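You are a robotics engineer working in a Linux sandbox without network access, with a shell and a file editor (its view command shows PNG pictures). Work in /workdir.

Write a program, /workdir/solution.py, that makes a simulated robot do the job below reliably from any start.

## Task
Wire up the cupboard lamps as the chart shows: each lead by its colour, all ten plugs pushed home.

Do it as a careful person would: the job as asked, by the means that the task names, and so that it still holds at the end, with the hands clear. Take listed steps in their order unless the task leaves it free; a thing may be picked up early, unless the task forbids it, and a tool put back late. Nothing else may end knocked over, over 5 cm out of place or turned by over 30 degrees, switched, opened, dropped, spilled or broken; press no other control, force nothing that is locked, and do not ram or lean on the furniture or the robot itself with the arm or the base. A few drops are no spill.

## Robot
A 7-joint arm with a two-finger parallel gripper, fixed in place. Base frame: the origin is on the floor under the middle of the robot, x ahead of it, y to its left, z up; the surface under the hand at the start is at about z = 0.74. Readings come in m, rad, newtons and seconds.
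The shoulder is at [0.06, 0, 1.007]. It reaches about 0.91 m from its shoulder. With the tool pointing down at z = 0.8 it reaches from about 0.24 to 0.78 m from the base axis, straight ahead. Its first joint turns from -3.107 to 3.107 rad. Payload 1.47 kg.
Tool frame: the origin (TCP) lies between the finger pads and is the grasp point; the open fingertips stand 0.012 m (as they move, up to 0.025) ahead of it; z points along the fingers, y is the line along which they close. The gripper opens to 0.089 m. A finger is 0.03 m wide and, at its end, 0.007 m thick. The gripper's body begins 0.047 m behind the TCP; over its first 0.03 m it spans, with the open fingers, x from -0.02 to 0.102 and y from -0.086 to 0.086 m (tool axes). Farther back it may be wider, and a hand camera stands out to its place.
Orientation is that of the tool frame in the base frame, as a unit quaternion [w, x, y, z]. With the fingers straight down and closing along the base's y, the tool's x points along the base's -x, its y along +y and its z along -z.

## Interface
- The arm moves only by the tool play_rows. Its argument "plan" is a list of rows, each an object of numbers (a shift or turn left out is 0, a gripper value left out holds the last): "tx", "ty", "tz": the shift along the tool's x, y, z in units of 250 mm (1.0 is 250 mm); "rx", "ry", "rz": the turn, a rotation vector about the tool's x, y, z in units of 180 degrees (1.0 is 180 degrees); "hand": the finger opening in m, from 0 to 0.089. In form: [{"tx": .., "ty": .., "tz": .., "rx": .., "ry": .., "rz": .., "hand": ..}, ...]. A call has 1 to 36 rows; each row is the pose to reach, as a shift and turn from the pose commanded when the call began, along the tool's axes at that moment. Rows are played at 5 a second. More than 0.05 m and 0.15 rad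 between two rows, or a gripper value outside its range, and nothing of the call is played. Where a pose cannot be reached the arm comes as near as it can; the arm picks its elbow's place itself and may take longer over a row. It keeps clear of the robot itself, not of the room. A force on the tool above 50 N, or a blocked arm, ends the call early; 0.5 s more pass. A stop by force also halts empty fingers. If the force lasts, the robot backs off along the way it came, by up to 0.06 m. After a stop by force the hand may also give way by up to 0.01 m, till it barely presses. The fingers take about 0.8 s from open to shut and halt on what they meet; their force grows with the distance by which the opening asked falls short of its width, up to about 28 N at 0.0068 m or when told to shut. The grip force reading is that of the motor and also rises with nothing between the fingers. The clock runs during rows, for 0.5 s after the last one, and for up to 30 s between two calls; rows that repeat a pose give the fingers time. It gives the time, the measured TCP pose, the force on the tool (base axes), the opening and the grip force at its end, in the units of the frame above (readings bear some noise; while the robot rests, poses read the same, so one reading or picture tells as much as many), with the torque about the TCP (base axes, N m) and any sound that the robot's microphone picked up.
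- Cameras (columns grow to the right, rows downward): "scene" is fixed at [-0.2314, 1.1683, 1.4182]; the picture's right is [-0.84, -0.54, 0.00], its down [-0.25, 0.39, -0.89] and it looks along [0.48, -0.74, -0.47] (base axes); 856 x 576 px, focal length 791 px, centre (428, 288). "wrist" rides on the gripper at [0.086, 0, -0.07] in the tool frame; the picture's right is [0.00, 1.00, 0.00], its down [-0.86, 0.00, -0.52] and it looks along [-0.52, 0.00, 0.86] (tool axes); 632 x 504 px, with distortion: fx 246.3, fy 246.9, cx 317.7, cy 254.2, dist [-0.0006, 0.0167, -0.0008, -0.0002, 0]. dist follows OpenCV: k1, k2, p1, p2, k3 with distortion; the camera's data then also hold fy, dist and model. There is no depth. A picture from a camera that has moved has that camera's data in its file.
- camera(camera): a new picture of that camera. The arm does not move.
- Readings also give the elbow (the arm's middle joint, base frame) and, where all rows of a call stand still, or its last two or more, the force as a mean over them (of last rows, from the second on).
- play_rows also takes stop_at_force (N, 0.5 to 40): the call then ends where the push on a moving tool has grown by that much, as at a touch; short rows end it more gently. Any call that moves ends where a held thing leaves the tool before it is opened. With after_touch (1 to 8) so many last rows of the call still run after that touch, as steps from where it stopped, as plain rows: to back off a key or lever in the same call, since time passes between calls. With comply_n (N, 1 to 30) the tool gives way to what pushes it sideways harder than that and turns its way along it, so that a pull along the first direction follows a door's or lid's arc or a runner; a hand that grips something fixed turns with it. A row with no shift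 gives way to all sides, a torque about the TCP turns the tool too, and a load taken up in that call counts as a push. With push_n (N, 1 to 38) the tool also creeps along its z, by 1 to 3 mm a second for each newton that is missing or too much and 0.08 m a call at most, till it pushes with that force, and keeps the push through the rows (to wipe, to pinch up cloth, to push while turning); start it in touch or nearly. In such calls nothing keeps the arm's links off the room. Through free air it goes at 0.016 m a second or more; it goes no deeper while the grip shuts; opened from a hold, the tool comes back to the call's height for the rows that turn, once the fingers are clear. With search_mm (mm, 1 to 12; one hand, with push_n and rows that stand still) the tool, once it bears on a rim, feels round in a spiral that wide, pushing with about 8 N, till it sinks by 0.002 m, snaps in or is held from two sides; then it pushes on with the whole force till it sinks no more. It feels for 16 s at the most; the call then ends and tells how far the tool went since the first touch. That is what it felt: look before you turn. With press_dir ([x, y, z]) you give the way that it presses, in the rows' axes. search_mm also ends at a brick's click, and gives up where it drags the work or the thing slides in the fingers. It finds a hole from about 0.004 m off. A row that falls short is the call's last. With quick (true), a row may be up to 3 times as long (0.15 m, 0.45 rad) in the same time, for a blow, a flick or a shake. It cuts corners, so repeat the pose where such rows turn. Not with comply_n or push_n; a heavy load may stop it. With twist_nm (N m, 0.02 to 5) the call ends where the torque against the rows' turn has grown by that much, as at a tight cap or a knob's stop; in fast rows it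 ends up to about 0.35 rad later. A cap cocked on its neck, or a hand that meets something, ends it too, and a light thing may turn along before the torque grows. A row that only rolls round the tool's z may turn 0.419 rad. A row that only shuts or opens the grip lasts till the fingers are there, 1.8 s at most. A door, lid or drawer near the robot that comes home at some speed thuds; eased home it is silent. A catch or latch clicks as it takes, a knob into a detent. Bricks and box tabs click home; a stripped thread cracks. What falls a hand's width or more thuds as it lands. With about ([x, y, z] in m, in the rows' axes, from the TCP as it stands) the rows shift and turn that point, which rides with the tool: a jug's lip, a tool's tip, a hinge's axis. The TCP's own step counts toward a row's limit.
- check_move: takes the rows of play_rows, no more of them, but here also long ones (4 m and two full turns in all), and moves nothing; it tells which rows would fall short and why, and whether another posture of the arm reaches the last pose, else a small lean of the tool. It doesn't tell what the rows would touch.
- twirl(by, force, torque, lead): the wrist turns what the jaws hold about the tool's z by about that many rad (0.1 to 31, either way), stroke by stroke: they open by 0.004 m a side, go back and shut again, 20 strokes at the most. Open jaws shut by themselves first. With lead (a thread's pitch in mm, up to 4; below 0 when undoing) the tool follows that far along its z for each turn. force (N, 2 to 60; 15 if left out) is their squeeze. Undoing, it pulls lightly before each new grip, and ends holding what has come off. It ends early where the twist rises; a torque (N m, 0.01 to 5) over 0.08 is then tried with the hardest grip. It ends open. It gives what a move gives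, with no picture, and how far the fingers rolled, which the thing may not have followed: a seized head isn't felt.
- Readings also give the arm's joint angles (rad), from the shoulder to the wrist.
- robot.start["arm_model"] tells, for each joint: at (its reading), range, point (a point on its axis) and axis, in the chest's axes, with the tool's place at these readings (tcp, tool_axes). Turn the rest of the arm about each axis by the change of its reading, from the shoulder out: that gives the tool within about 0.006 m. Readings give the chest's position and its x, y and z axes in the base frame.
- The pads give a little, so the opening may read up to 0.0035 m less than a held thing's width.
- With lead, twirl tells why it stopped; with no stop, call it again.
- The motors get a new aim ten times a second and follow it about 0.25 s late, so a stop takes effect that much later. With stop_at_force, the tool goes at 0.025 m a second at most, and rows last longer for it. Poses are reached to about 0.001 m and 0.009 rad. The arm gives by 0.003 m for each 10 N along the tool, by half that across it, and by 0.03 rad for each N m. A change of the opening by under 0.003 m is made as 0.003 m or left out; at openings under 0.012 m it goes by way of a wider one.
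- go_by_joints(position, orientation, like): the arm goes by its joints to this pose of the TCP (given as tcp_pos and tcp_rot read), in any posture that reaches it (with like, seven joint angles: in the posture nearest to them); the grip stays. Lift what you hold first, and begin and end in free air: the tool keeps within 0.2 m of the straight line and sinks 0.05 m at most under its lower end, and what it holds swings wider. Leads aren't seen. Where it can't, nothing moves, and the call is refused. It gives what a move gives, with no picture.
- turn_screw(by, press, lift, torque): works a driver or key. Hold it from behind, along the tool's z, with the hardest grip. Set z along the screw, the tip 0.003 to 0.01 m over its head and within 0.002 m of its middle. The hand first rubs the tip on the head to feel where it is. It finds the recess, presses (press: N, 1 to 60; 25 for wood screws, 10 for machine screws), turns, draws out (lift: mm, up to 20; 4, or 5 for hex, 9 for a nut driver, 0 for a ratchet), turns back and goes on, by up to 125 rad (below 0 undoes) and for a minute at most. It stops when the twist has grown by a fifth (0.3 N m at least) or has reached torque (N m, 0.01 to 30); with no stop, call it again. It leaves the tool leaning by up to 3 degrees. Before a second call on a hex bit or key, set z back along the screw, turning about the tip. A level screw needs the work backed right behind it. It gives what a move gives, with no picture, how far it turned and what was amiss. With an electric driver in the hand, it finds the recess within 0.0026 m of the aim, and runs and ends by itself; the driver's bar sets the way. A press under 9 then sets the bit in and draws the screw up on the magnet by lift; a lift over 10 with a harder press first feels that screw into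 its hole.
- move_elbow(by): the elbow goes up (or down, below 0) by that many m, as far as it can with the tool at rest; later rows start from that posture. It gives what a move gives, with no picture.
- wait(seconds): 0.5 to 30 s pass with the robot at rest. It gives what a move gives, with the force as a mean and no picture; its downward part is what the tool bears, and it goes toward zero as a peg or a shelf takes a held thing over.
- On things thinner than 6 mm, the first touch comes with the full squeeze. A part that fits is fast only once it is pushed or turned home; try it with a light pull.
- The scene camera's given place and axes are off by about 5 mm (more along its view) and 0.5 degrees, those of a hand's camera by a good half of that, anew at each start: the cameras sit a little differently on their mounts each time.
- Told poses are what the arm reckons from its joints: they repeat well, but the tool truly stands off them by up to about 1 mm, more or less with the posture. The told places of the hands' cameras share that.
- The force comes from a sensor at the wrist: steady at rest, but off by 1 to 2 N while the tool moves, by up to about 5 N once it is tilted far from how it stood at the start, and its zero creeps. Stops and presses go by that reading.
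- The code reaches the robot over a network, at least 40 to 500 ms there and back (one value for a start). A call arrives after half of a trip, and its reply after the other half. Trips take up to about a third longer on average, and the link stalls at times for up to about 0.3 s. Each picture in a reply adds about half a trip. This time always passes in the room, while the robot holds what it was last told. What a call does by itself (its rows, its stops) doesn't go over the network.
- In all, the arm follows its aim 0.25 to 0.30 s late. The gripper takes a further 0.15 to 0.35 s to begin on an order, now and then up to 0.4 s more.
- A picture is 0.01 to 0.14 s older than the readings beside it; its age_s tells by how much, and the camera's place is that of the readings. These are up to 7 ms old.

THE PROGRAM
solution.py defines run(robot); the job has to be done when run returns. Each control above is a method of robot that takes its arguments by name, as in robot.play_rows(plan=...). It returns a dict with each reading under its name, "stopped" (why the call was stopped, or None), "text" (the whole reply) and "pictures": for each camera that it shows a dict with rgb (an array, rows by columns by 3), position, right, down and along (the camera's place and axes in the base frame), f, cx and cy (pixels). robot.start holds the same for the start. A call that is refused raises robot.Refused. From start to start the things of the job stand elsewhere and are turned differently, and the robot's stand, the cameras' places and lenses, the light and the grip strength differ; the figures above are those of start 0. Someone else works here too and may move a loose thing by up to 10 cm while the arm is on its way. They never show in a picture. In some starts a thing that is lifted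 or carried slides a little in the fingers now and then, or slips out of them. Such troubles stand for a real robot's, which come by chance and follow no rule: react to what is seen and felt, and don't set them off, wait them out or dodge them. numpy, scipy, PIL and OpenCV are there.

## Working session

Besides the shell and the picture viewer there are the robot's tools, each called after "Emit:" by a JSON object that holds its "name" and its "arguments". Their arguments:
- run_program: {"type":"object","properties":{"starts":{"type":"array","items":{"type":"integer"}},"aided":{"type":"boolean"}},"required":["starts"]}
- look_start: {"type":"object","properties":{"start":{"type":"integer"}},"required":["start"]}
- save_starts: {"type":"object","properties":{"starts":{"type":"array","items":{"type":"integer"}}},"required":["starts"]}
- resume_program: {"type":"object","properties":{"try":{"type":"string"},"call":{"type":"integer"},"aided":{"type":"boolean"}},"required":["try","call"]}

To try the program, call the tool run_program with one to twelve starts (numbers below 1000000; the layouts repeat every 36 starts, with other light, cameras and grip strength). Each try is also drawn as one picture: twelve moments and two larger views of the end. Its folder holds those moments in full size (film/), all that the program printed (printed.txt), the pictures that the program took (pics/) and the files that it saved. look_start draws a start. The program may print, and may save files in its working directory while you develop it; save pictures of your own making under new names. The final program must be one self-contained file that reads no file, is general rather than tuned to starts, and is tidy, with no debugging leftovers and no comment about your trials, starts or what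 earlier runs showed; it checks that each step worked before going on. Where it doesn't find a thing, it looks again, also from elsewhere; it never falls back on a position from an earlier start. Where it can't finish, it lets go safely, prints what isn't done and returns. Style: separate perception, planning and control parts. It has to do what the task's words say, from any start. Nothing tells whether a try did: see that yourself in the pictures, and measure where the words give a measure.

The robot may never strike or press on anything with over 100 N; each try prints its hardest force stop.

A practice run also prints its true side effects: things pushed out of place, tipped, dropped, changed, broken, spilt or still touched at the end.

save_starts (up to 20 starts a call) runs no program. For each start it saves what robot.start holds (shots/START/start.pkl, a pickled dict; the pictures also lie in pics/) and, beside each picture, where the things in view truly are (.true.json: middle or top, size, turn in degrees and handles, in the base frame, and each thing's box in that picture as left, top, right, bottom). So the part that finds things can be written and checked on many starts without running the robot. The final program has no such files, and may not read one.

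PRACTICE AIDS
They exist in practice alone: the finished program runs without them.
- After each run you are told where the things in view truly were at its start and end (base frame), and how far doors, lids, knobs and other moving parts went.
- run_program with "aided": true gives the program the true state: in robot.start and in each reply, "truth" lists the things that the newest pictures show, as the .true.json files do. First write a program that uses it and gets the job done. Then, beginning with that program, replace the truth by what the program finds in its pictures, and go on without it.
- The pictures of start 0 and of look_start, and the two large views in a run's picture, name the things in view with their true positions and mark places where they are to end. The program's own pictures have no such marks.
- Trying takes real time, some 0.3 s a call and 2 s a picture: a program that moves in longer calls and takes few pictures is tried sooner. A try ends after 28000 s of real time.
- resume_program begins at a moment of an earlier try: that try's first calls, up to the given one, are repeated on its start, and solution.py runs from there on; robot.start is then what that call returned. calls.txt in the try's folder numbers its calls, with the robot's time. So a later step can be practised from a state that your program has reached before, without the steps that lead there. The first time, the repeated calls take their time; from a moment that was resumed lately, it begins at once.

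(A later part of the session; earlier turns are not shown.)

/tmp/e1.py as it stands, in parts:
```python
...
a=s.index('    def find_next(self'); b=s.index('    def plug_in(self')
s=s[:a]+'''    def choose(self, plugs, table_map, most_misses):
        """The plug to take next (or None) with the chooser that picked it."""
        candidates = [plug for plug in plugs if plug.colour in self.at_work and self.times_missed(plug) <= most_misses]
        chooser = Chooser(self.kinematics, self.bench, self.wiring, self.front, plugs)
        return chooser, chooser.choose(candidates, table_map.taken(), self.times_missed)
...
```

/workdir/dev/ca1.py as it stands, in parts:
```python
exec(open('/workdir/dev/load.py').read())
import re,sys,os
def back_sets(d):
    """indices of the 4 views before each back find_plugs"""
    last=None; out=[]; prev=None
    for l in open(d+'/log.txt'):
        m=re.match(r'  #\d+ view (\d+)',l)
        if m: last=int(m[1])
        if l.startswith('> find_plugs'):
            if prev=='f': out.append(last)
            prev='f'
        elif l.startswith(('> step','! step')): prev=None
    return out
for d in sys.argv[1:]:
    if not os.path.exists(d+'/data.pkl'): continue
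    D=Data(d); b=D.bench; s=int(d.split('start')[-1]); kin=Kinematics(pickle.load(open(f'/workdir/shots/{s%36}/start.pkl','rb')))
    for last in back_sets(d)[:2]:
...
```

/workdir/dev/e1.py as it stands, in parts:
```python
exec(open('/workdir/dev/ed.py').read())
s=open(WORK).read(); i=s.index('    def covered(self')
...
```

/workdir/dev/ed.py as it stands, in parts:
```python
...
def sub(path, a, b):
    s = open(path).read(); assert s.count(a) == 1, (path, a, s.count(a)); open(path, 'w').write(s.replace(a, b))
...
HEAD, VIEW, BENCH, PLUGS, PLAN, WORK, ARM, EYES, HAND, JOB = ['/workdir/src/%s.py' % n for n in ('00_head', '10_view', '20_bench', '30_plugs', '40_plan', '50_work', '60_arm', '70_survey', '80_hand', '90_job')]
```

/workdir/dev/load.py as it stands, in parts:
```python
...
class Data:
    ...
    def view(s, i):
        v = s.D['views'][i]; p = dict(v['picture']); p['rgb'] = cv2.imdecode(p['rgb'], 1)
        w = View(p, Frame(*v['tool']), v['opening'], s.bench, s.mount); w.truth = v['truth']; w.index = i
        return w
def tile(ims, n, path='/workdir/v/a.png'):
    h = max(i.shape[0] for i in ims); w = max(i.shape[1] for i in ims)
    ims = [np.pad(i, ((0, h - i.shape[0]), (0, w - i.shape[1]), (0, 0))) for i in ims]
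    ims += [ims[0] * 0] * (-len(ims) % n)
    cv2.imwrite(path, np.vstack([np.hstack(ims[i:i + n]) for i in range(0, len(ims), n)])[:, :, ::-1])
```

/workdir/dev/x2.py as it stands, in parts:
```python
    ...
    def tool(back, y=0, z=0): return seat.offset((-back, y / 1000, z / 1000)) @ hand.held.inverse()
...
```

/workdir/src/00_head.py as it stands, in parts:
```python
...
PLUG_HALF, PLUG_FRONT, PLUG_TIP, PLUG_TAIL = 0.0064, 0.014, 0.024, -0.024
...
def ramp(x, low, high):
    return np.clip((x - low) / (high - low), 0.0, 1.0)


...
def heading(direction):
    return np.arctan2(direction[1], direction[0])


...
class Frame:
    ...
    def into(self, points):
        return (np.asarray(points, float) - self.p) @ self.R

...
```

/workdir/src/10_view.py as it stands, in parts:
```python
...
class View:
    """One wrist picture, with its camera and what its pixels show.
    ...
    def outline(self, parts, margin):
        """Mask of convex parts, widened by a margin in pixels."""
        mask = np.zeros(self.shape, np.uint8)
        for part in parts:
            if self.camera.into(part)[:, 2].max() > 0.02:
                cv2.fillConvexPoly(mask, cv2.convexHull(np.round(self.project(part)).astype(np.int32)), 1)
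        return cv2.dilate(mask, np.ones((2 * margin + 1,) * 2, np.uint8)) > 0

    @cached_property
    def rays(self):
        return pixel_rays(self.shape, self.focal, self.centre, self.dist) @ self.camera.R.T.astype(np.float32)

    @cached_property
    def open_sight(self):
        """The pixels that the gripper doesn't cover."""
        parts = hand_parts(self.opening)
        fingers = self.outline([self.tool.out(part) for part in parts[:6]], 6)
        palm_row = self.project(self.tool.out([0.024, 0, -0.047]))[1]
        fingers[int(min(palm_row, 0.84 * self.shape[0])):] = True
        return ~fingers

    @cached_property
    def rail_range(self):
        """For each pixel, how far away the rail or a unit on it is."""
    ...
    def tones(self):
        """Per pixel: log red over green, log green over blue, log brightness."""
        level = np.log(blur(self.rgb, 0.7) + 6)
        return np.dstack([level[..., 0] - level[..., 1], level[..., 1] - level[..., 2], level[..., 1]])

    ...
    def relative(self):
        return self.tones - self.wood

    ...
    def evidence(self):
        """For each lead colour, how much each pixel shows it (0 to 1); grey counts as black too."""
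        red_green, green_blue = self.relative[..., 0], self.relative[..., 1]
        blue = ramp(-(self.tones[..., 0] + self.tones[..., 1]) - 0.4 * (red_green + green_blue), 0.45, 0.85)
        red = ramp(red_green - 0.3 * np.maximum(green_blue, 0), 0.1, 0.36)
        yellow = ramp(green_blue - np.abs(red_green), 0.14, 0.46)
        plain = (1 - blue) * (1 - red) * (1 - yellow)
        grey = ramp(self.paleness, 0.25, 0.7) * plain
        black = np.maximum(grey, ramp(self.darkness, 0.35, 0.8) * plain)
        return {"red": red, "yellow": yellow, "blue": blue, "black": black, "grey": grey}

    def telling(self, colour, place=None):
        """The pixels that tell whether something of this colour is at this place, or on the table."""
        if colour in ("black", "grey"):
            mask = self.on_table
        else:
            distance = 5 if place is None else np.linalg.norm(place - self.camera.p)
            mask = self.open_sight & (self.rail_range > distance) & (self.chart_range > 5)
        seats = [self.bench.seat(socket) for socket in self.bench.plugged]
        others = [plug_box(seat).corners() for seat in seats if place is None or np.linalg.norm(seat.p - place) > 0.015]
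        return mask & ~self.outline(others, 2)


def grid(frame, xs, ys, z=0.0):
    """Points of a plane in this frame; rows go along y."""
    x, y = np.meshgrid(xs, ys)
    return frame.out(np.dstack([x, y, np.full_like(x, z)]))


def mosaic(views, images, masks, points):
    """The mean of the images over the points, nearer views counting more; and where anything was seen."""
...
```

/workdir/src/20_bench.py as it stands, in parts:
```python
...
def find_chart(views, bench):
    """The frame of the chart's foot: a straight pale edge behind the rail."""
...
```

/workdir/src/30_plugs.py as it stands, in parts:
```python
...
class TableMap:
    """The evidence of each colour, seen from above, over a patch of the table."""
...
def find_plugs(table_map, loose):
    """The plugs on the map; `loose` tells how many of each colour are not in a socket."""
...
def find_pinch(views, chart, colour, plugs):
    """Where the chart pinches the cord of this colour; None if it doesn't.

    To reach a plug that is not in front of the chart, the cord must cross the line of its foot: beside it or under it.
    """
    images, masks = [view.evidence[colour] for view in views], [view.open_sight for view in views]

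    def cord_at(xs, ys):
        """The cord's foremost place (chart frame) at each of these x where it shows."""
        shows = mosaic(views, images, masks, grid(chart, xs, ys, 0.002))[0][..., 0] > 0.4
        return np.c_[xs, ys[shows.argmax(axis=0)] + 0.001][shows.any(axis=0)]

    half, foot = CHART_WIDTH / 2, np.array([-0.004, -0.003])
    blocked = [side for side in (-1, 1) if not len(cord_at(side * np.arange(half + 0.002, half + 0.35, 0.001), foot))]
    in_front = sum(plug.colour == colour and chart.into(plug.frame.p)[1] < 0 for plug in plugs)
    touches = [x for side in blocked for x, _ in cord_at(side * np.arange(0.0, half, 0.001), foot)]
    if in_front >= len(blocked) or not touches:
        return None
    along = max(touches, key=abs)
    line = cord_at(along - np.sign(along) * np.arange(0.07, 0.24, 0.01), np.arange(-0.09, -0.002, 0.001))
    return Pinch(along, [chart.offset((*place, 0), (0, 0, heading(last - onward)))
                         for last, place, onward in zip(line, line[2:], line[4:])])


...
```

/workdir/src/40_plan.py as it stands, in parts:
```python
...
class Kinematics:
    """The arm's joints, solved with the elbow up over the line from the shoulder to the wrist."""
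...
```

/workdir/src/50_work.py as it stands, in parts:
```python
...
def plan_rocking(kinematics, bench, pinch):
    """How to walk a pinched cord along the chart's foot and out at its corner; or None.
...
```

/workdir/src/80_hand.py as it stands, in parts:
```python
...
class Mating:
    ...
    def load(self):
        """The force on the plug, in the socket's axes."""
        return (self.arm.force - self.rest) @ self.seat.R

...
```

```bash
cd /workdir && cat dev/load.py dev/hook.py dev/traces.py dev/ed.py; ls dev
```

```text
import glob, pickle
exec(''.join(open(f).read() for f in sorted(glob.glob('/workdir/src/*.py'))))
np.set_printoptions(precision=4, suppress=True, linewidth=170)
class Data:
    def __init__(s, d):
        D = pickle.load(open(d + '/data.pkl', 'rb')); s.D = D; s.extra = D['extra']; s.mount = D['mount']
        s.bench = Bench(); s.bench.rail = D['rail'] and Frame(*D['rail']); s.bench.chart = D['chart'] and Frame(*D['chart']); s.bench.top = ((-0.304, D['top'][0][1]), (0.896, 0.35))
    def view(s, i):
        v = s.D['views'][i]; p = dict(v['picture']); p['rgb'] = cv2.imdecode(p['rgb'], 1)
        w = View(p, Frame(*v['tool']), v['opening'], s.bench, s.mount); w.truth = v['truth']; w.index = i
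        return w
def tile(ims, n, path='/workdir/v/a.png'):
    h = max(i.shape[0] for i in ims); w = max(i.shape[1] for i in ims)
    ims = [np.pad(i, ((0, h - i.shape[0]), (0, w - i.shape[1]), (0, 0))) for i in ims]
    ims += [ims[0] * 0] * (-len(ims) % n)
    cv2.imwrite(path, np.vstack([np.hstack(ims[i:i + n]) for i in range(0, len(ims), n)])[:, :, ::-1])

# ---- dev hook ----
import pickle as _pk, time as _tm, traceback as _tb
_LOG = open('log.txt', 'w'); _VIEWS = []; _STATE = {}
def dlog(*a):
    print(*[np.round(x, 4).tolist() if isinstance(x, np.ndarray) else (round(float(x), 4) if isinstance(x, (float, np.floating)) else x) for x in a], file=_LOG, flush=True)
class _Spy:
    def __init__(s, r): s._r = r; s.start = r.start; s.Refused = r.Refused; s.n = 0; s.truth = None
    def __getattr__(s, name):
        f = getattr(s._r, name)
        def g(**k):
            s.n += 1
            try: o = f(**k)
            except Exception as e:
                dlog('#%d' % s.n, name, 'REFUSED', e); raise
            if name == 'camera': s.truth = o.get('truth')
            else:
                ex = [l[:150] for l in o['text'].split('\n') if not l.startswith(('clock','tcp_','chest','elbow','joints allow','width','finger_f','ft_f','moment','joint ang','mean force'))]
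                dlog('  #%d' % s.n, name[:4], len(k.get('plan', [])), {a: b for a, b in k.items() if a in ('stop_at_force',)} or '', 't', o.get('clock'), o.get('tcp_pos'), 'ypr', np.round(np.degrees((Rotation.from_quat(np.roll(o['tcp_rot'], -1)) * Rotation.from_matrix(FINGERS_DOWN)).as_euler('ZYX')), 1), 'F', o.get('ft_force'), 'w', o.get('width'), 'q', np.round(o.get('joint angles', []), 1), ex or '')
            return o
        return g
_snap = Eyes.snap
def _snap2(self):
    v = _snap(self); v.index = len(_VIEWS); pic = dict(v.picture); pic['rgb'] = cv2.imencode('.png', pic['rgb'])[1]
    _VIEWS.append(dict(picture=pic, tool=(v.tool.p, v.tool.R), opening=v.opening, truth=self.arm.robot.truth, call=self.arm.robot.n)); _STATE['eyes'] = self
    dlog('  #%d view %d' % (self.arm.robot.n, v.index))
    return v
Eyes.snap = _snap2
def _save():
    e = _STATE.get('eyes')
    if e is None: return
    b = e.bench; fr = lambda f: None if f is None else (f.p, f.R)
    _pk.dump(dict(views=_VIEWS, mount=e.mount, rail=fr(b.rail), chart=fr(b.chart), top=b.top, extra={k: v for k, v in _STATE.items() if k != 'eyes'}), open('data.pkl', 'wb'))
_run = run
def run(robot):
    t = _tm.time(); c = _tm.process_time()
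    try: _run(_Spy(robot))
    except Exception:
        dlog(_tb.format_exc()); print(_tb.format_exc()[-600:])
    finally:
        dlog('real', _tm.time() - t, 'cpu', _tm.process_time() - c, 'rss', __import__('resource').getrusage(0).ru_maxrss // 1024); _save()
def _fmt(x):
    if isinstance(x, Frame): return 'F(%s ypr%s)' % (np.round(x.p, 4).tolist(), np.degrees(Rotation.from_matrix(x.R).as_euler('ZYX')).round(0).tolist())
    if isinstance(x, Plug): return '%s %s m%.2f' % (x.colour, _fmt(x.frame), x.match)
    if isinstance(x, Landing): return 'L(%s %s c%.2f)' % (x.socket, _fmt(x.frame), x.cost)
    if isinstance(x, Route): return 'R(%s %s %s)' % (x.socket, _fmt(x.wary), _fmt(x.free))
    if isinstance(x, Grasp): return 'G(%s c%.1f)' % (_fmt(x.tool), x.cost)
    if isinstance(x, (list, tuple)): return '[' + ', '.join(_fmt(y) for y in x[:12]) + ']'
    if isinstance(x, np.ndarray): return str(np.round(x, 4).tolist()) if x.size < 8 else 'arr'
    if isinstance(x, (float, np.floating)): return '%.4f' % x
    if isinstance(x, (str, int, bool, np.bool_, dict, type(None))): return str(x)
    return '_'
def _trace(owner, name, args=None):
    f = globals()[name] if owner is None else getattr(owner, name)
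    static = owner is not None and isinstance(owner.__dict__[name], staticmethod)
    def g(*a, **k):
        shown = ' '.join(_fmt(a[i]) for i in (args or ()) if i < len(a))
        try: r = f(*a, **k)
        except Setback as e:
            dlog('!', name, shown, 'SETBACK', e); raise
        dlog('>', name, shown, '->', _fmt(r)); return r
    if owner is None: globals()[name] = g
    else: setattr(owner, name, staticmethod(g) if static else g)
exec(TRACES) if 'TRACES' in globals() else None

TRACES = '''
for o, n, a in [(Eyes,'read_chart',()), (None,'find_plugs',()), (Hand,'_recognise',()), (Hand,'approach',(1,)), (None,'plan_lay',(2,)), (None,'plan_landings',(2,)), (Mating,'enter',()), (Mating,'push_home',()), (Mating,'pull',(1,)), (Arm,'feel_for_hole',()), (Hand,'insert',(1,)), (Job,'step',()), (Hand,'put_down',(1,)), (Job,'check_sockets',()), (Eyes,'inspect_socket',(1,)), (Job,'press_home',(1,2)), (Job,'unplug',(1,2))]:
    _trace(o, n, a)
_steer = Mating.steer
def _steer2(self, push):
    _steer(self, push); f = self.seat.inverse() @ self.arm.pose @ self.held
    dlog('~', round(push), np.round(1000 * f.out([PLUG_TIP, 0, 0]) - [14, 0, 0], 1), np.round(self.load(), 1), 'S' * (self.arm.snaps - self.snaps))
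Mating.steer = _steer2
_lift = Hand.lift
def _lift2(self):
    _lift(self); v = self.eyes.snap(); _STATE.setdefault('held', {})[v.index] = (self.held.p, self.held.R)
Hand.lift = _lift2
_insert = Hand.insert
def _insert2(self, seat):
    v = self.eyes.snap(); _STATE.setdefault('held', {})[v.index] = (self.held.p, self.held.R)
    return _insert(self, seat)
Hand.insert = _insert2
'''
import re
def sub(path, a, b):
    s = open(path).read(); assert s.count(a) == 1, (path, a, s.count(a)); open(path, 'w').write(s.replace(a, b))
def func(path, name, new, indent=''):
    s = open(path).read()
    m = re.search(r'^%sdef %s\(.*?(?=^%s(?:def |class |@)|^# ====|^(?:def|class) |\Z)' % (indent, name, indent), s, flags=re.S | re.M); assert m, name
    tail = '\n' * (len(m.group(0)) - len(m.group(0).rstrip('\n')))
    open(path, 'w').write(s[:m.start()] + (new.strip('\n') + tail if new else '') + s[m.end():])
HEAD, VIEW, BENCH, PLUGS, PLAN, WORK, ARM, EYES, HAND, JOB = ['/workdir/src/%s.py' % n for n in ('00_head', '10_view', '20_bench', '30_plugs', '40_plan', '50_work', '60_arm', '70_survey', '80_hand', '90_job')]
ba0.py
bak
base0.py
base1.py
base2.py
ca0.py
ca1.py
cam0.py
collect.py
e1.py
ed.py
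elb.py
fp0.py
fp1.py
hook.py
ih0.py
kin0.py
la0.py
la1.py
lg.py
load.py
mem.py
mkstate.py
ov.py
pl0.py
pl1.py
rk.py
s0.py
sc0.py
sg.py
sh.py
sh0.py
sh1.py
sh2.py
sh3.py
shade.pkl
state.py
t1.py
t2.py
t3.py
traces.py
wall.py
x1.py
x2.py
x3.py
x4.py
x5.py
x6.py
x7.py
x8.py
x9.py
```

```bash
cd /workdir && time python3 dev/ca1.py runs/038_start240; ls runs/038_start240; grep -n "SETBACK\|> step\|> find_plugs" runs/038_start240/log.txt | cut -c1-260 | tail -40
```

```text
038_start240 84 [[264.0, -96.0], [-254.0, 41.0]] (np.float64(-0.196), []) None
038_start240 95 [[-255.0, 41.0], [263.0, -96.0]] (np.float64(-0.198), []) None
calls.txt
data.pkl
film
film.png
log.txt
pics
printed.txt
solution.py
42:> find_plugs  -> [yellow F([0.4051, -0.1145, 0.7463] ypr[-91.0, 0.0, 0.0]) m0.94, red F([0.3843, 0.3217, 0.7463] ypr[94.0, -0.0, -1.0]) m0.92, yellow F([0.409, 0.2577, 0.7464] ypr[91.0, 0.0, -0.0]) m0.92, red F([0.3963, 0.0999, 0.7465] ypr[-89.0, 0.0, 0.0])
114:> step  -> True
124:> find_plugs  -> [yellow F([0.4052, -0.1145, 0.7463] ypr[-90.0, 0.0, 0.0]) m0.93, yellow F([0.409, 0.2578, 0.7465] ypr[91.0, 0.0, -0.0]) m0.93, red F([0.3963, 0.0995, 0.7464] ypr[-88.0, -0.0, 0.0]) m0.88, grey F([0.3193, 0.4335, 0.7458] ypr[119.0, -1.0, 1.
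184:> step  -> True
194:> find_plugs  -> [yellow F([0.4052, -0.1144, 0.7462] ypr[-90.0, 0.0, 0.0]) m0.93, yellow F([0.4092, 0.2579, 0.7465] ypr[91.0, 0.0, -0.0]) m0.92, red F([0.3844, 0.3217, 0.7467] ypr[95.0, -1.0, -0.0]) m0.90, red F([0.3964, 0.0998, 0.7463] ypr[-89.0, 0.0, 0.0
263:> step  -> True
273:> find_plugs  -> [yellow F([0.4094, 0.2578, 0.7465] ypr[91.0, 0.0, -0.0]) m0.93, yellow F([0.4055, -0.1146, 0.7465] ypr[-90.0, 0.0, 0.0]) m0.91, red F([0.3845, 0.3218, 0.7469] ypr[95.0, -1.0, -0.0]) m0.90, red F([0.3965, 0.0997, 0.7465] ypr[-89.0, 0.0, 0.0
346:> step  -> True
356:> find_plugs  -> [yellow F([0.4052, -0.1143, 0.7463] ypr[-91.0, 0.0, 0.0]) m0.92, yellow F([0.4091, 0.2579, 0.7464] ypr[91.0, 0.0, -0.0]) m0.92, red F([0.3963, 0.0998, 0.7463] ypr[-89.0, 0.0, 0.0]) m0.91, red F([0.3844, 0.3217, 0.7468] ypr[94.0, -1.0, -0.0
420:> step  -> True
431:> find_plugs  -> [yellow F([0.4051, -0.1146, 0.7463] ypr[-90.0, 0.0, 0.0]) m0.94, red F([0.3304, 0.0678, 0.7469] ypr[-102.0, 0.0, 0.0]) m0.93, yellow F([0.409, 0.2578, 0.7465] ypr[91.0, 0.0, -0.0]) m0.91]
493:> step  -> True
504:> find_plugs  -> [yellow F([0.405, -0.1145, 0.7463] ypr[-90.0, 0.0, 0.0]) m0.94, yellow F([0.409, 0.2579, 0.7465] ypr[91.0, 0.0, -0.0]) m0.91]
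568:> step  -> True
579:> find_plugs  -> [yellow F([0.3339, -0.0475, 0.7465] ypr[-92.0, -0.0, -0.0]) m0.92]
632:> step  -> True
643:> find_plugs  -> []
658:> find_plugs  -> [blue F([0.5963, -0.0668, 0.7465] ypr[-96.0, -0.0, 0.0]) m0.93, blue F([0.6833, 0.4616, 0.7473] ypr[59.0, 0.0, -1.0]) m0.90]
659:! step  SETBACK the pinched cord is out of reach
669:> find_plugs  -> []
684:> find_plugs  -> [blue F([0.6832, 0.462, 0.7471] ypr[59.0, -0.0, -1.0]) m0.90, blue F([0.5963, -0.0668, 0.7467] ypr[-97.0, 0.0, -1.0]) m0.86]
685:! step  SETBACK the pinched cord is out of reach
695:> find_plugs  -> []
710:> find_plugs  -> [blue F([0.5964, -0.0668, 0.7466] ypr[-97.0, 0.0, -1.0]) m0.94, blue F([0.6835, 0.4614, 0.7474] ypr[59.0, 0.0, -0.0]) m0.88]
711:! step  SETBACK the pinched cord is out of reach
721:> find_plugs  -> []
736:> find_plugs  -> [blue F([0.5962, -0.067, 0.7464] ypr[-96.0, -0.0, 0.0]) m0.93, blue F([0.6834, 0.4616, 0.747] ypr[59.0, 0.0, -1.0]) m0.90]
737:! step  SETBACK the pinched cord is out of reach
747:> find_plugs  -> []
762:> find_plugs  -> [blue F([0.6831, 0.4619, 0.7471] ypr[59.0, -0.0, -1.0]) m0.90, blue F([0.5962, -0.0668, 0.7467] ypr[-97.0, 0.0, -1.0]) m0.87]
763:! step  SETBACK the pinched cord is out of reach
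773:> find_plugs  -> []
788:> find_plugs  -> [blue F([0.5965, -0.0674, 0.7464] ypr[-97.0, 0.0, -1.0]) m0.95, blue F([0.6833, 0.4616, 0.7474] ypr[59.0, 1.0, -0.0]) m0.88]
827:> step  -> True
838:> find_plugs  -> []
853:> find_plugs  -> [blue F([0.6924, 0.5847, 0.747] ypr[35.0, 0.0, 1.0]) m0.81, blue F([0.6238, 0.101, 0.747] ypr[-56.0, -1.0, 1.0]) m0.81]
951:> step  -> True
962:> find_plugs  -> [blue F([0.3358, -0.1773, 0.7463] ypr[-71.0, 1.0, -0.0]) m0.86]
1019:> step  -> True
1029:> step  -> False
real	0m3.333s
user	0m3.628s
sys	0m0.423s
```

```bash
cd /workdir && ls runs | awk -F'_start' '{print $2%36, $0}' | sort -n | awk '$1==24||$1==5||$1==32||$1==34'
```

```text
5 006_start5
5 010_start5
5 011_start5
5 016_start5
5 017_start5
5 018_start5
5 019_start5
5 024_start5
5 027_start5
5 028_start5
5 030_start5
5 032_start41
5 033_start41
5 033_start77
24 017_start24
24 025_start24
24 026_start24
24 027_start24
24 030_start24
24 031_start24
24 032_start60
24 033_start96
24 038_start240
32 017_start32
32 020_start32
32 021_start32
32 022_start32
32 023_start32
32 027_start32
32 030_start32
32 032_start32
32 033_start68
34 037_start250
34 038_start286
```

```bash
cd /workdir && cat > dev/ca2.py <<'EOF'
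exec(open('/workdir/dev/load.py').read())
import sys
d=sys.argv[1]; last=int(sys.argv[2])
D=Data(d); b=D.bench
b.chart=find_chart([D.view(i) for i in range(last-6,last-3)],b)
vs=[D.view(i) for i in range(last-3,last+1)]
xs,ys=np.arange(-0.32,0.32,0.0005),np.arange(0.08,-0.16,-0.0005)
pts=grid(b.chart,xs,ys,0.002)
im,seen=mosaic(vs,[v.rgb for v in vs],[v.open_sight for v in vs],pts)
ev,_=mosaic(vs,[v.evidence['blue'] for v in vs],[v.open_sight for v in vs],pts)
tile([im.astype(np.uint8),(255*np.repeat(ev,3,2)).astype(np.uint8)],1)
print(b.rail.into(b.chart.p), np.degrees(heading(b.chart.R[:,0])-heading(b.rail.R[:,0])))
EOF
python3 dev/ca2.py runs/038_start240 84
```

```text
[0.3368 0.1871 0.    ] 5.500000000000002
```

View /workdir/v/a.png

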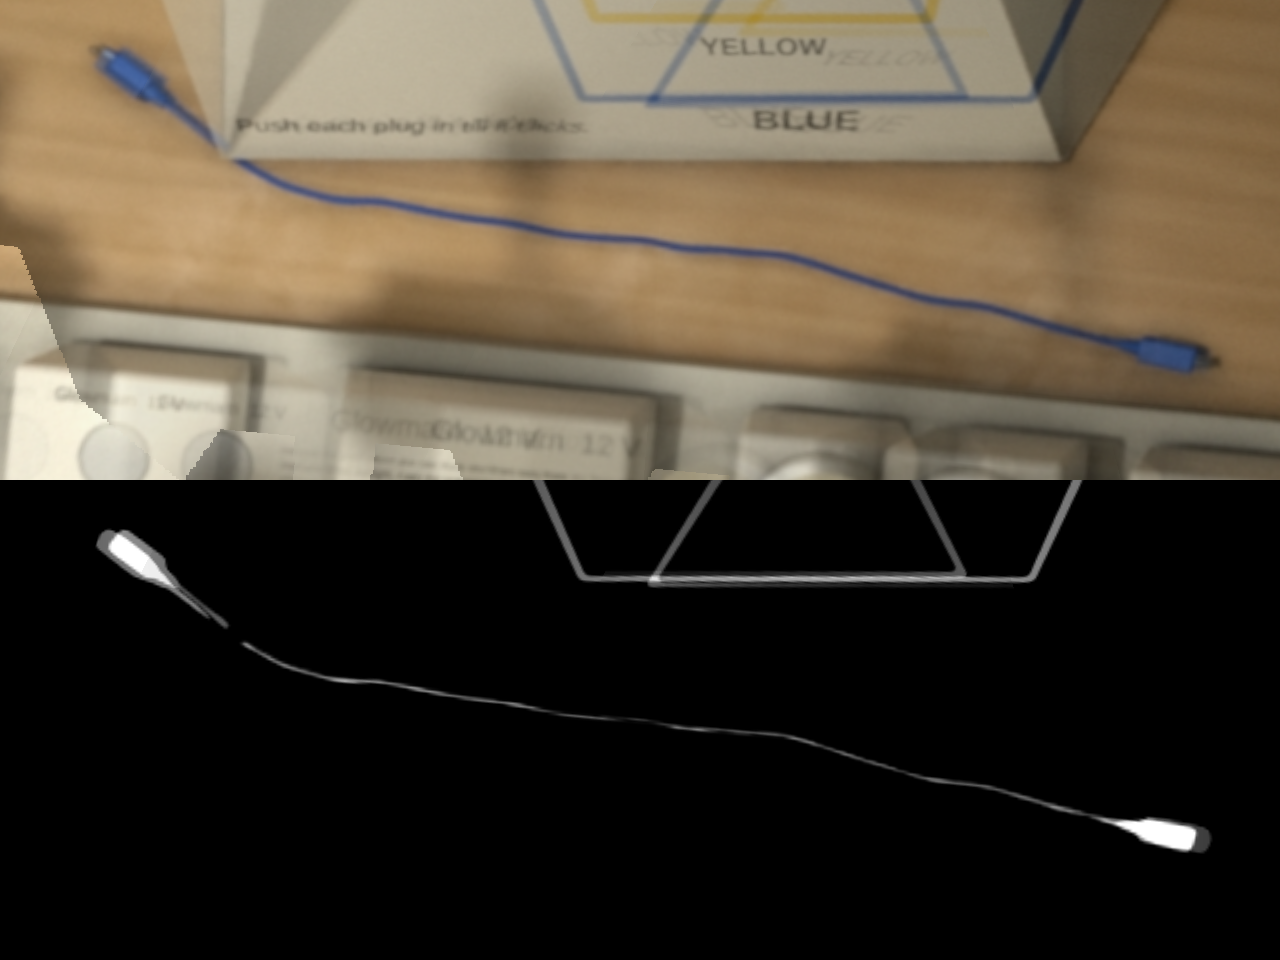

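```bash
cd /workdir && cat > dev/ca3.py <<'EOF'
exec(open('/workdir/dev/load.py').read())
import re,sys,os
src=open('/workdir/dev/ca1.py').read()
exec(src[src.index('def back_sets'):src.index('for d in sys.argv')])
for d in sys.argv[1:]:
    if not os.path.exists(d+'/data.pkl'): continue
    bs=back_sets(d)
    if not bs: continue
    D=Data(d); b=D.bench
    for last in bs[:1]:
        b.chart=find_chart([D.view(i) for i in range(last-6,last-3)],b)
        if b.chart is None: continue
        vs=[D.view(i) for i in range(last-3,last+1)]
        pts=grid(b.chart,np.arange(-0.2,0.2,0.001),np.arange(-0.08,-0.002,0.001),0.002)
        ev=mosaic(vs,[v.evidence['blue'] for v in vs],[v.open_sight for v in vs],pts)[0][...,0]
        m=ev.max(axis=0)
        # raw blueness
        raw=[-(v.tones[...,0]+v.tones[...,1])-0.4*(v.relative[...,0]+v.relative[...,1]) for v in vs]
        r=mosaic(vs,raw,[v.open_sight for v in vs],pts)[0][...,0]
        cm=r.max(axis=0)
        print(d[5:],int(d.split('start')[-1])%36,'ev col max pct',np.percentile(m,[10,50,90]).round(2),'raw col max',np.percentile(cm,[10,50,90]).round(2),'raw bg',np.percentile(r,[50,90]).round(2))
EOF
python3 dev/ca3.py runs/03[2-8]_* 2>&1 | tail -40
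```

```text
032_start32 32 ev col max pct [0.   0.87 0.99] raw col max [-0.46  0.83  1.01] raw bg [-0.53 -0.45]
032_start41 5 ev col max pct [0.   0.84 0.97] raw col max [-0.52  0.82  0.96] raw bg [-0.55 -0.49]
032_start60 24 ev col max pct [0.74 0.84 0.93] raw col max [0.77 0.82 0.87] raw bg [-0.51 -0.32]
033_start41 5 ev col max pct [0.   0.84 0.98] raw col max [-0.52  0.83  0.97] raw bg [-0.55 -0.49]
033_start68 32 ev col max pct [0.   0.94 1.  ] raw col max [-0.46  0.93  1.05] raw bg [-0.51 -0.44]
033_start77 5 ev col max pct [0.   0.45 0.77] raw col max [-0.43  0.62  0.77] raw bg [-0.47 -0.41]
033_start96 24 ev col max pct [0.83 0.93 0.99] raw col max [0.83 0.9  0.98] raw bg [-0.44 -0.25]
034_start218 2 ev col max pct [0.   0.92 1.  ] raw col max [-0.42  0.87  1.04] raw bg [-0.51 -0.42]
034_start227 11 ev col max pct [0.   0.34 0.96] raw col max [-0.63  0.55  0.92] raw bg [-0.66 -0.59]
034_start230 14 ev col max pct [0.   0.24 0.5 ] raw col max [-0.52  0.53  0.66] raw bg [-0.57 -0.45]
034_start231 15 ev col max pct [0.65 0.81 0.9 ] raw col max [0.71 0.79 0.85] raw bg [-0.54 -0.39]
034_start232 16 ev col max pct [0.   0.73 0.92] raw col max [-0.47  0.75  0.85] raw bg [-0.52 -0.44]
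034_start233 17 ev col max pct [0.49 0.67 0.95] raw col max [0.64 0.72 0.87] raw bg [-0.49 -0.31]
035_start234 18 ev col max pct [0.79 0.92 1.  ] raw col max [0.78 0.86 1.02] raw bg [-0.47 -0.21]
035_start235 19 ev col max pct [0.   0.   0.92] raw col max [-0.59 -0.56  0.88] raw bg [-0.61 -0.57]
035_start236 20 ev col max pct [0.   0.41 0.59] raw col max [-0.43  0.61  0.69] raw bg [-0.46 -0.4 ]
035_start237 21 ev col max pct [0.   0.18 0.54] raw col max [-0.55  0.51  0.76] raw bg [-0.58 -0.42]
035_start238 22 ev col max pct [0.5  0.67 0.86] raw col max [0.65 0.72 0.81] raw bg [-0.57 -0.39]
035_start239 23 ev col max pct [0. 0. 0.] raw col max [-0.51 -0.46  0.  ] raw bg [-0.52 -0.46]
036_start241 25 ev col max pct [0.47 0.67 0.87] raw col max [0.64 0.72 0.82] raw bg [-0.45 -0.25]
036_start242 26 ev col max pct [0.34 0.45 0.57] raw col max [0.57 0.63 0.67] raw bg [-0.55 -0.37]
036_start243 27 ev col max pct [0.88 0.95 0.99] raw col max [0.87 0.93 1.  ] raw bg [-0.5  -0.35]
036_start244 28 ev col max pct [0.61 0.8  0.92] raw col max [0.69 0.78 0.84] raw bg [-0.54 -0.33]
036_start245 29 ev col max pct [0.64 0.76 0.93] raw col max [0.7  0.75 0.88] raw bg [-0.61 -0.36]
036_start246 30 ev col max pct [0.9  0.94 0.98] raw col max [0.91 0.96 1.  ] raw bg [-0.51 -0.34]
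037_start247 31 ev col max pct [0.   0.   0.62] raw col max [-0.49 -0.1   0.69] raw bg [-0.52 -0.46]
037_start249 33 ev col max pct [0. 0. 0.] raw col max [-0.56 -0.54 -0.49] raw bg [-0.59 -0.55]
037_start250 34 ev col max pct [0. 0. 0.] raw col max [-0.61 -0.59 -0.57] raw bg [-0.64 -0.6 ]
037_start251 35 ev col max pct [0.6  0.78 0.99] raw col max [0.69 0.77 0.96] raw bg [-0.47 -0.22]
037_start275 23 ev col max pct [0. 0. 0.] raw col max [-0.48 -0.43 -0.07] raw bg [-0.48 -0.43]
038_start240 24 ev col max pct [0.19 0.32 0.42] raw col max [0.49 0.56 0.61] raw bg [-0.55 -0.33]
038_start254 2 ev col max pct [0.   0.83 0.99] raw col max [-0.19  0.79  0.96] raw bg [-0.52 -0.41]
038_start283 31 ev col max pct [0.   0.   0.91] raw col max [-0.51 -0.2   0.84] raw bg [-0.53 -0.48]
038_start286 34 ev col max pct [0. 0. 0.] raw col max [-0.52 -0.5  -0.48] raw bg [-0.55 -0.51]
038_start311 23 ev col max pct [0.   0.   0.07] raw col max [-0.49 -0.43  0.31] raw bg [-0.49 -0.42]
038_start347 23 ev col max pct [0. 0. 0.] raw col max [-0.57 -0.53 -0.19] raw bg [-0.58 -0.52]
```

```bash
cd /workdir && cp -r src dev/bak/src_0045 && python3 - <<'EOF'
exec(open('/workdir/dev/ed.py').read())
sub(VIEW,'''    @cached_property
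    def evidence(self):
''','''    @cached_property
    def blueness(self):
        """About -0.5 for wood, 0 for white and 1 for blue."""
        return -(self.tones[..., 0] + self.tones[..., 1]) - 0.4 * (self.relative[..., 0] + self.relative[..., 1])

    @cached_property
    def evidence(self):
''')
sub(VIEW,'''        blue = ramp(-(self.tones[..., 0] + self.tones[..., 1]) - 0.4 * (red_green + green_blue), 0.45, 0.85)
''','''        blue = ramp(self.blueness, 0.45, 0.85)
''')
sub(VIEW,'''    def telling(self, colour, place=None):
''','''    def cord_evidence(self, colour):
        """The evidence for a cord, which is so thin that its blue is mixed with the wood's hue."""
        return ramp(self.blueness, 0.1, 0.6) if colour == "blue" else self.evidence[colour]

    def telling(self, colour, place=None):
''')
sub(PLUGS,'''    images, masks = [view.evidence[colour] for view in views], [view.open_sight for view in views]

    def cord_at''','''    images, masks = [view.cord_evidence(colour) for view in views], [view.open_sight for view in views]

    def cord_at''')
EOF
cat > dev/ca4.py <<'EOF'
exec(open('/workdir/dev/load.py').read())
import re,sys,os
src=open('/workdir/dev/ca1.py').read()
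exec(src[src.index('def back_sets'):src.index('for d in sys.argv')])
new=View.cord_evidence
for d in sys.argv[1:]:
    if not os.path.exists(d+'/data.pkl'): continue
    bs=back_sets(d)
    if not bs: continue
    D=Data(d); b=D.bench; s=int(d.split('start')[-1]); kin=Kinematics(pickle.load(open(f'/workdir/shots/{s%36}/start.pkl','rb')))
    for last in (bs if s%36 in (5,24,32) else bs[:1]):
        b.chart=find_chart([D.view(i) for i in range(last-6,last-3)],b)
        if b.chart is None: continue
        vs=[D.view(i) for i in range(last-3,last+1)]
        pts=grid(b.chart,np.arange(-0.2,0.2,0.001),np.arange(0.001,0.008,0.001),0.002)
        white=mosaic(vs,[v.blueness for v in vs],[v.open_sight for v in vs],pts)[0][...,0]
        back=TableMap(vs,b.rail,(-0.3,0.9),(0,0.35),PLUG_HALF); pl=find_plugs(back,Counter(blue=2))
        out=[]
        for f in (lambda v,c:v.evidence[c],new):
            View.cord_evidence=f
            p=find_pinch(vs,b.chart,'blue',pl); r=p and plan_rocking(kin,b,p)
            out.append(p and (round(float(p.along),3),len(p.cord),r and (len(r.tugs[0].poses),len(r.tugs[1].poses),r.grasp.cost,(1000*b.chart.into(r.grasp.tool.p)).round().tolist())))
        print(d[5:],s%36,last,len(pl),'white',np.percentile(white,[50,100]).round(2),out,flush=True)
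EOF
python3 dev/ca4.py runs/03[0-8]_* 2>&1 | tail -70
```

```text
032_start32 32 42 2 white [-0.04  0.23] [(0.148, 13, (22, 19, 0.0, [58.0, -49.0, 25.0])), (0.148, 13, (22, 19, 0.0, [58.0, -50.0, 25.0]))]
032_start32 32 53 2 white [-0.03  0.17] [(0.148, 13, (22, 19, 0.0, [58.0, -49.0, 25.0])), (0.148, 13, (22, 19, 0.0, [58.0, -49.0, 25.0]))]
032_start32 32 64 2 white [-0.03  0.24] [(0.148, 13, (22, 19, 0.0, [58.0, -49.0, 25.0])), (0.149, 13, (22, 19, 0.0, [59.0, -50.0, 25.0]))]
032_start32 32 75 2 white [-0.04  0.28] [(0.147, 13, (22, 19, 0.0, [57.0, -49.0, 25.0])), (0.148, 13, (22, 19, 0.0, [58.0, -50.0, 25.0]))]
032_start32 32 86 2 white [-0.04  0.23] [(0.148, 13, (19, 19, 0.0, [58.0, -48.0, 25.0])), (0.149, 13, (22, 19, 0.0, [59.0, -49.0, 25.0]))]
032_start32 32 97 2 white [-0.03  0.24] [(0.148, 13, (22, 19, 0.0, [58.0, -49.0, 25.0])), (0.148, 13, (22, 19, 0.0, [58.0, -50.0, 25.0]))]
032_start32 32 108 2 white [-0.04  0.26] [(0.148, 13, (22, 19, 0.0, [58.0, -49.0, 25.0])), (0.148, 13, (22, 19, 0.0, [58.0, -50.0, 25.0]))]
032_start41 5 20 2 white [-0.06  0.01] [(0.183, 13, (22, 11, 0.24, [95.0, -42.0, 26.0])), (0.184, 13, (22, 11, 0.24, [96.0, -42.0, 26.0]))]
032_start41 5 31 1 white [-0.05  0.94] [(0.181, 10, None), (0.182, 11, None)]
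032_start41 5 42 1 white [-0.05  0.79] [(0.181, 10, None), (0.181, 12, None)]
032_start41 5 53 1 white [-0.05  0.92] [(0.186, 11, (22, 11, 0.24, [59.0, -35.0, 26.0])), (0.186, 11, (22, 11, 0.24, [59.0, -35.0, 26.0]))]
032_start41 5 64 1 white [-0.05  0.88] [(0.186, 9, None), (0.187, 11, None)]
032_start41 5 75 1 white [-0.05  0.96] [(0.186, 9, None), (0.187, 11, None)]
032_start41 5 86 1 white [-0.05  0.96] [(0.181, 10, (22, 11, 0.24, [54.0, -34.0, 26.0])), (0.182, 11, (22, 11, 0.24, [55.0, -35.0, 26.0]))]
032_start41 5 97 1 white [-0.05  0.94] [(0.184, 10, None), (0.185, 11, None)]
032_start41 5 108 1 white [-0.05  1.01] [(0.181, 11, None), (0.182, 11, None)]
032_start60 24 20 2 white [-0.03  0.27] [(-0.199, 13, (15, 19, 0.0, [-109.0, -25.0, 25.0])), (-0.2, 13, (15, 19, 0.0, [-110.0, -25.0, 25.0]))]
032_start60 24 31 2 white [-0.03  0.01] [None, None]
033_start41 5 20 2 white [-0.05 -0.01] [(0.183, 13, (22, 11, 0.24, [95.0, -42.0, 26.0])), (0.184, 13, (22, 11, 0.24, [96.0, -42.0, 26.0]))]
033_start41 5 31 2 white [-0.05  0.9 ] [(0.209, 8, (22, 11, 0.12, [91.0, -78.0, 26.0])), None]
033_start41 5 42 1 white [-0.04  1.31] [(0.209, 10, (11, 11, 0.24, [112.0, -27.0, 26.0])), (0.209, 10, (15, 11, 0.24, [112.0, -39.0, 26.0]))]
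033_start41 5 53 1 white [-0.04  1.07] [(0.209, 10, (11, 11, 0.12, [111.0, -41.0, 26.0])), (0.209, 10, (11, 11, 0.12, [111.0, -42.0, 26.0]))]
033_start41 5 64 1 white [-0.05  1.08] [None, None]
033_start41 5 75 1 white [-0.05  0.54] [None, None]
033_start68 32 20 2 white [-0.03  0.08] [(0.135, 13, (22, 19, 0.0, [45.0, -33.0, 25.0])), (0.136, 13, (22, 19, 0.0, [46.0, -33.0, 25.0]))]
033_start68 32 31 2 white [-0.02  1.24] [(0.201, 1, None), (0.202, 1, None)]
033_start68 32 42 2 white [-0.03  1.27] [(0.189, 0, None), (0.189, 0, None)]
033_start68 32 53 2 white [-0.02  1.24] [(0.181, 1, None), (0.182, 1, None)]
033_start68 32 64 2 white [-0.02  1.2 ] [(0.201, 1, None), (0.201, 1, None)]
033_start68 32 75 2 white [-0.03  1.29] [(0.191, 0, None), (0.191, 1, None)]
033_start77 5 20 2 white [0.   0.54] [(0.179, 12, (22, 11, 0.24, [91.0, -43.0, 26.0])), (0.181, 13, (22, 11, 0.24, [93.0, -43.0, 26.0]))]
033_start77 5 31 2 white [-0.    0.22] [(0.184, 12, (22, 11, 0.12, [95.0, -51.0, 26.0])), (0.185, 13, (22, 11, 0.12, [96.0, -51.0, 26.0]))]
033_start77 5 42 2 white [-0.    0.22] [None, None]
033_start96 24 20 2 white [0.03 0.47] [(-0.197, 13, (15, 19, 0.0, [-107.0, -25.0, 25.0])), (-0.198, 13, (15, 19, 0.0, [-108.0, -25.0, 25.0]))]
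033_start96 24 31 2 white [0.02 0.08] [None, None]
034_start218 2 84 2 white [-0.01  0.01] [None, None]
034_start227 11 84 2 white [-0.14 -0.11] [None, None]
034_start230 14 84 2 white [-0.09 -0.05] [None, None]
034_start231 15 84 2 white [-0.02  0.01] [None, None]
034_start232 16 84 2 white [-0.03 -0.  ] [None, None]
034_start233 17 84 2 white [-0.01  0.02] [None, None]
035_start234 18 84 2 white [-0.    0.04] [None, None]
035_start235 19 84 2 white [-0.08 -0.06] [None, None]
035_start236 20 84 2 white [0.03 0.07] [None, None]
035_start237 21 84 2 white [-0.1  -0.05] [None, None]
035_start238 22 84 2 white [-0.05 -0.03] [None, None]
035_start239 23 99 2 white [-0.02  0.  ] [None, None]
036_start241 25 84 2 white [0.01 0.05] [None, None]
036_start242 26 84 2 white [-0.04 -0.  ] [None, None]
036_start243 27 84 2 white [-0.02  0.02] [None, None]
036_start244 28 84 2 white [-0.04 -0.01] [None, None]
036_start245 29 84 2 white [-0.14 -0.12] [None, None]
036_start246 30 84 2 white [-0.    0.02] [None, None]
037_start247 31 91 2 white [-0.03 -0.01] [None, None]
037_start249 33 84 2 white [-0.08 -0.04] [None, None]
037_start250 34 89 2 white [-0.11 -0.08] [None, None]
037_start251 35 84 2 white [0.02 0.06] [None, None]
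037_start275 23 91 2 white [0.02 0.04] [None, None]
038_start240 24 84 2 white [-0.07  0.18] [(-0.196, 0, None), (-0.198, 13, (15, 19, 0.0, [-108.0, -25.0, 25.0]))]
038_start240 24 95 2 white [-0.07  0.21] [(-0.198, 0, None), (-0.199, 13, (15, 19, 0.0, [-109.0, -25.0, 25.0]))]
038_start240 24 106 2 white [-0.08  0.23] [(-0.197, 0, None), (-0.199, 13, (15, 19, 0.0, [-109.0, -25.0, 25.0]))]
038_start240 24 117 2 white [-0.07  0.16] [(-0.197, 0, None), (-0.199, 13, (15, 19, 0.0, [-109.0, -25.0, 25.0]))]
038_start240 24 128 2 white [-0.07  0.22] [(-0.198, 0, None), (-0.199, 13, (15, 19, 0.0, [-109.0, -25.0, 25.0]))]
038_start240 24 139 2 white [-0.08  0.19] [(-0.198, 1, (15, 19, 0.0, [-108.0, -24.0, 25.0])), (-0.199, 13, (15, 19, 0.0, [-109.0, -25.0, 25.0]))]
038_start240 24 150 2 white [-0.08 -0.02] [None, None]
038_start254 2 84 2 white [-0.03  0.  ] [None, None]
038_start283 31 84 2 white [-0.04 -0.02] [None, None]
038_start286 34 84 2 white [-0.03  0.01] [None, None]
038_start311 23 84 2 white [-0.02  0.02] [None, None]
038_start347 23 84 2 white [-0.08 -0.04] [None, None]
```

```bash
cd /workdir && ls shots/5 shots/5/pics; python3 - <<'EOF'
import cv2,numpy as np,glob,json
ims=[]
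for s in (5,32):
    f=sorted(glob.glob(f'/workdir/shots/{s}/pics/*scene.png'))[0]
    ims.append(cv2.imread(f))
    t=json.load(open(f.replace('.png','.true.json')))
    for x in (t if isinstance(t,list) else t.get('things',t)):
        if 'chart' in json.dumps(x) or 'blue' in json.dumps(x): print(s,json.dumps(x)[:400])
cv2.imwrite('/workdir/v/a.png',np.vstack(ims))
EOF
```

```text
shots/5:
pics
start.pkl

shots/5/pics:
000_scene.json
000_scene.png
000_scene.true.json
000_wrist.json
000_wrist.png
000_wrist.true.json
5 {"name": "blue lead", "centre": [0.795, 0.208, 0.743], "corners": [[0.76, 0.455, 0.746], [0.837, -0.036, 0.746], [0.837, -0.036, 0.746], [0.76, 0.455, 0.746]], "top_z": 0.747, "box": [265, 276, 335, 384]}
5 {"name": "blue plug", "centre": [0.757, 0.477, 0.746], "size": [0.013, 0.013, 0.048], "yaw": -119.0, "tilt": 90, "foot_top_z": [0.74, 0.753], "box": [252, 383, 267, 400]}
5 {"name": "blue plug", "centre": [0.836, -0.058, 0.746], "size": [0.013, 0.013, 0.048], "yaw": -67.0, "tilt": 90, "foot_top_z": [0.74, 0.753], "box": [333, 268, 345, 278]}
32 {"name": "blue lead", "centre": [0.67, 0.177, 0.744], "corners": [[0.624, 0.421, 0.746], [0.713, -0.067, 0.746], [0.713, -0.067, 0.746], [0.624, 0.421, 0.746]], "top_z": 0.748, "box": [271, 238, 369, 347]}
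32 {"name": "blue plug", "centre": [0.62, 0.443, 0.746], "size": [0.013, 0.013, 0.048], "yaw": 65.0, "tilt": 90, "foot_top_z": [0.74, 0.753], "box": [256, 346, 272, 363]}
32 {"name": "blue plug", "centre": [0.716, -0.089, 0.746], "size": [0.013, 0.013, 0.048], "yaw": 124.0, "tilt": 90, "foot_top_z": [0.74, 0.753], "box": [367, 230, 377, 240]}
32 {"name": "wiring chart", "centre": [0.777, 0.303, 0.873], "size": [0.42, 0.193, 0.265], "yaw": -99.0, "tilt": 0, "foot_top_z": [0.74, 1.005], "box": [92, 133, 353, 369]}
```

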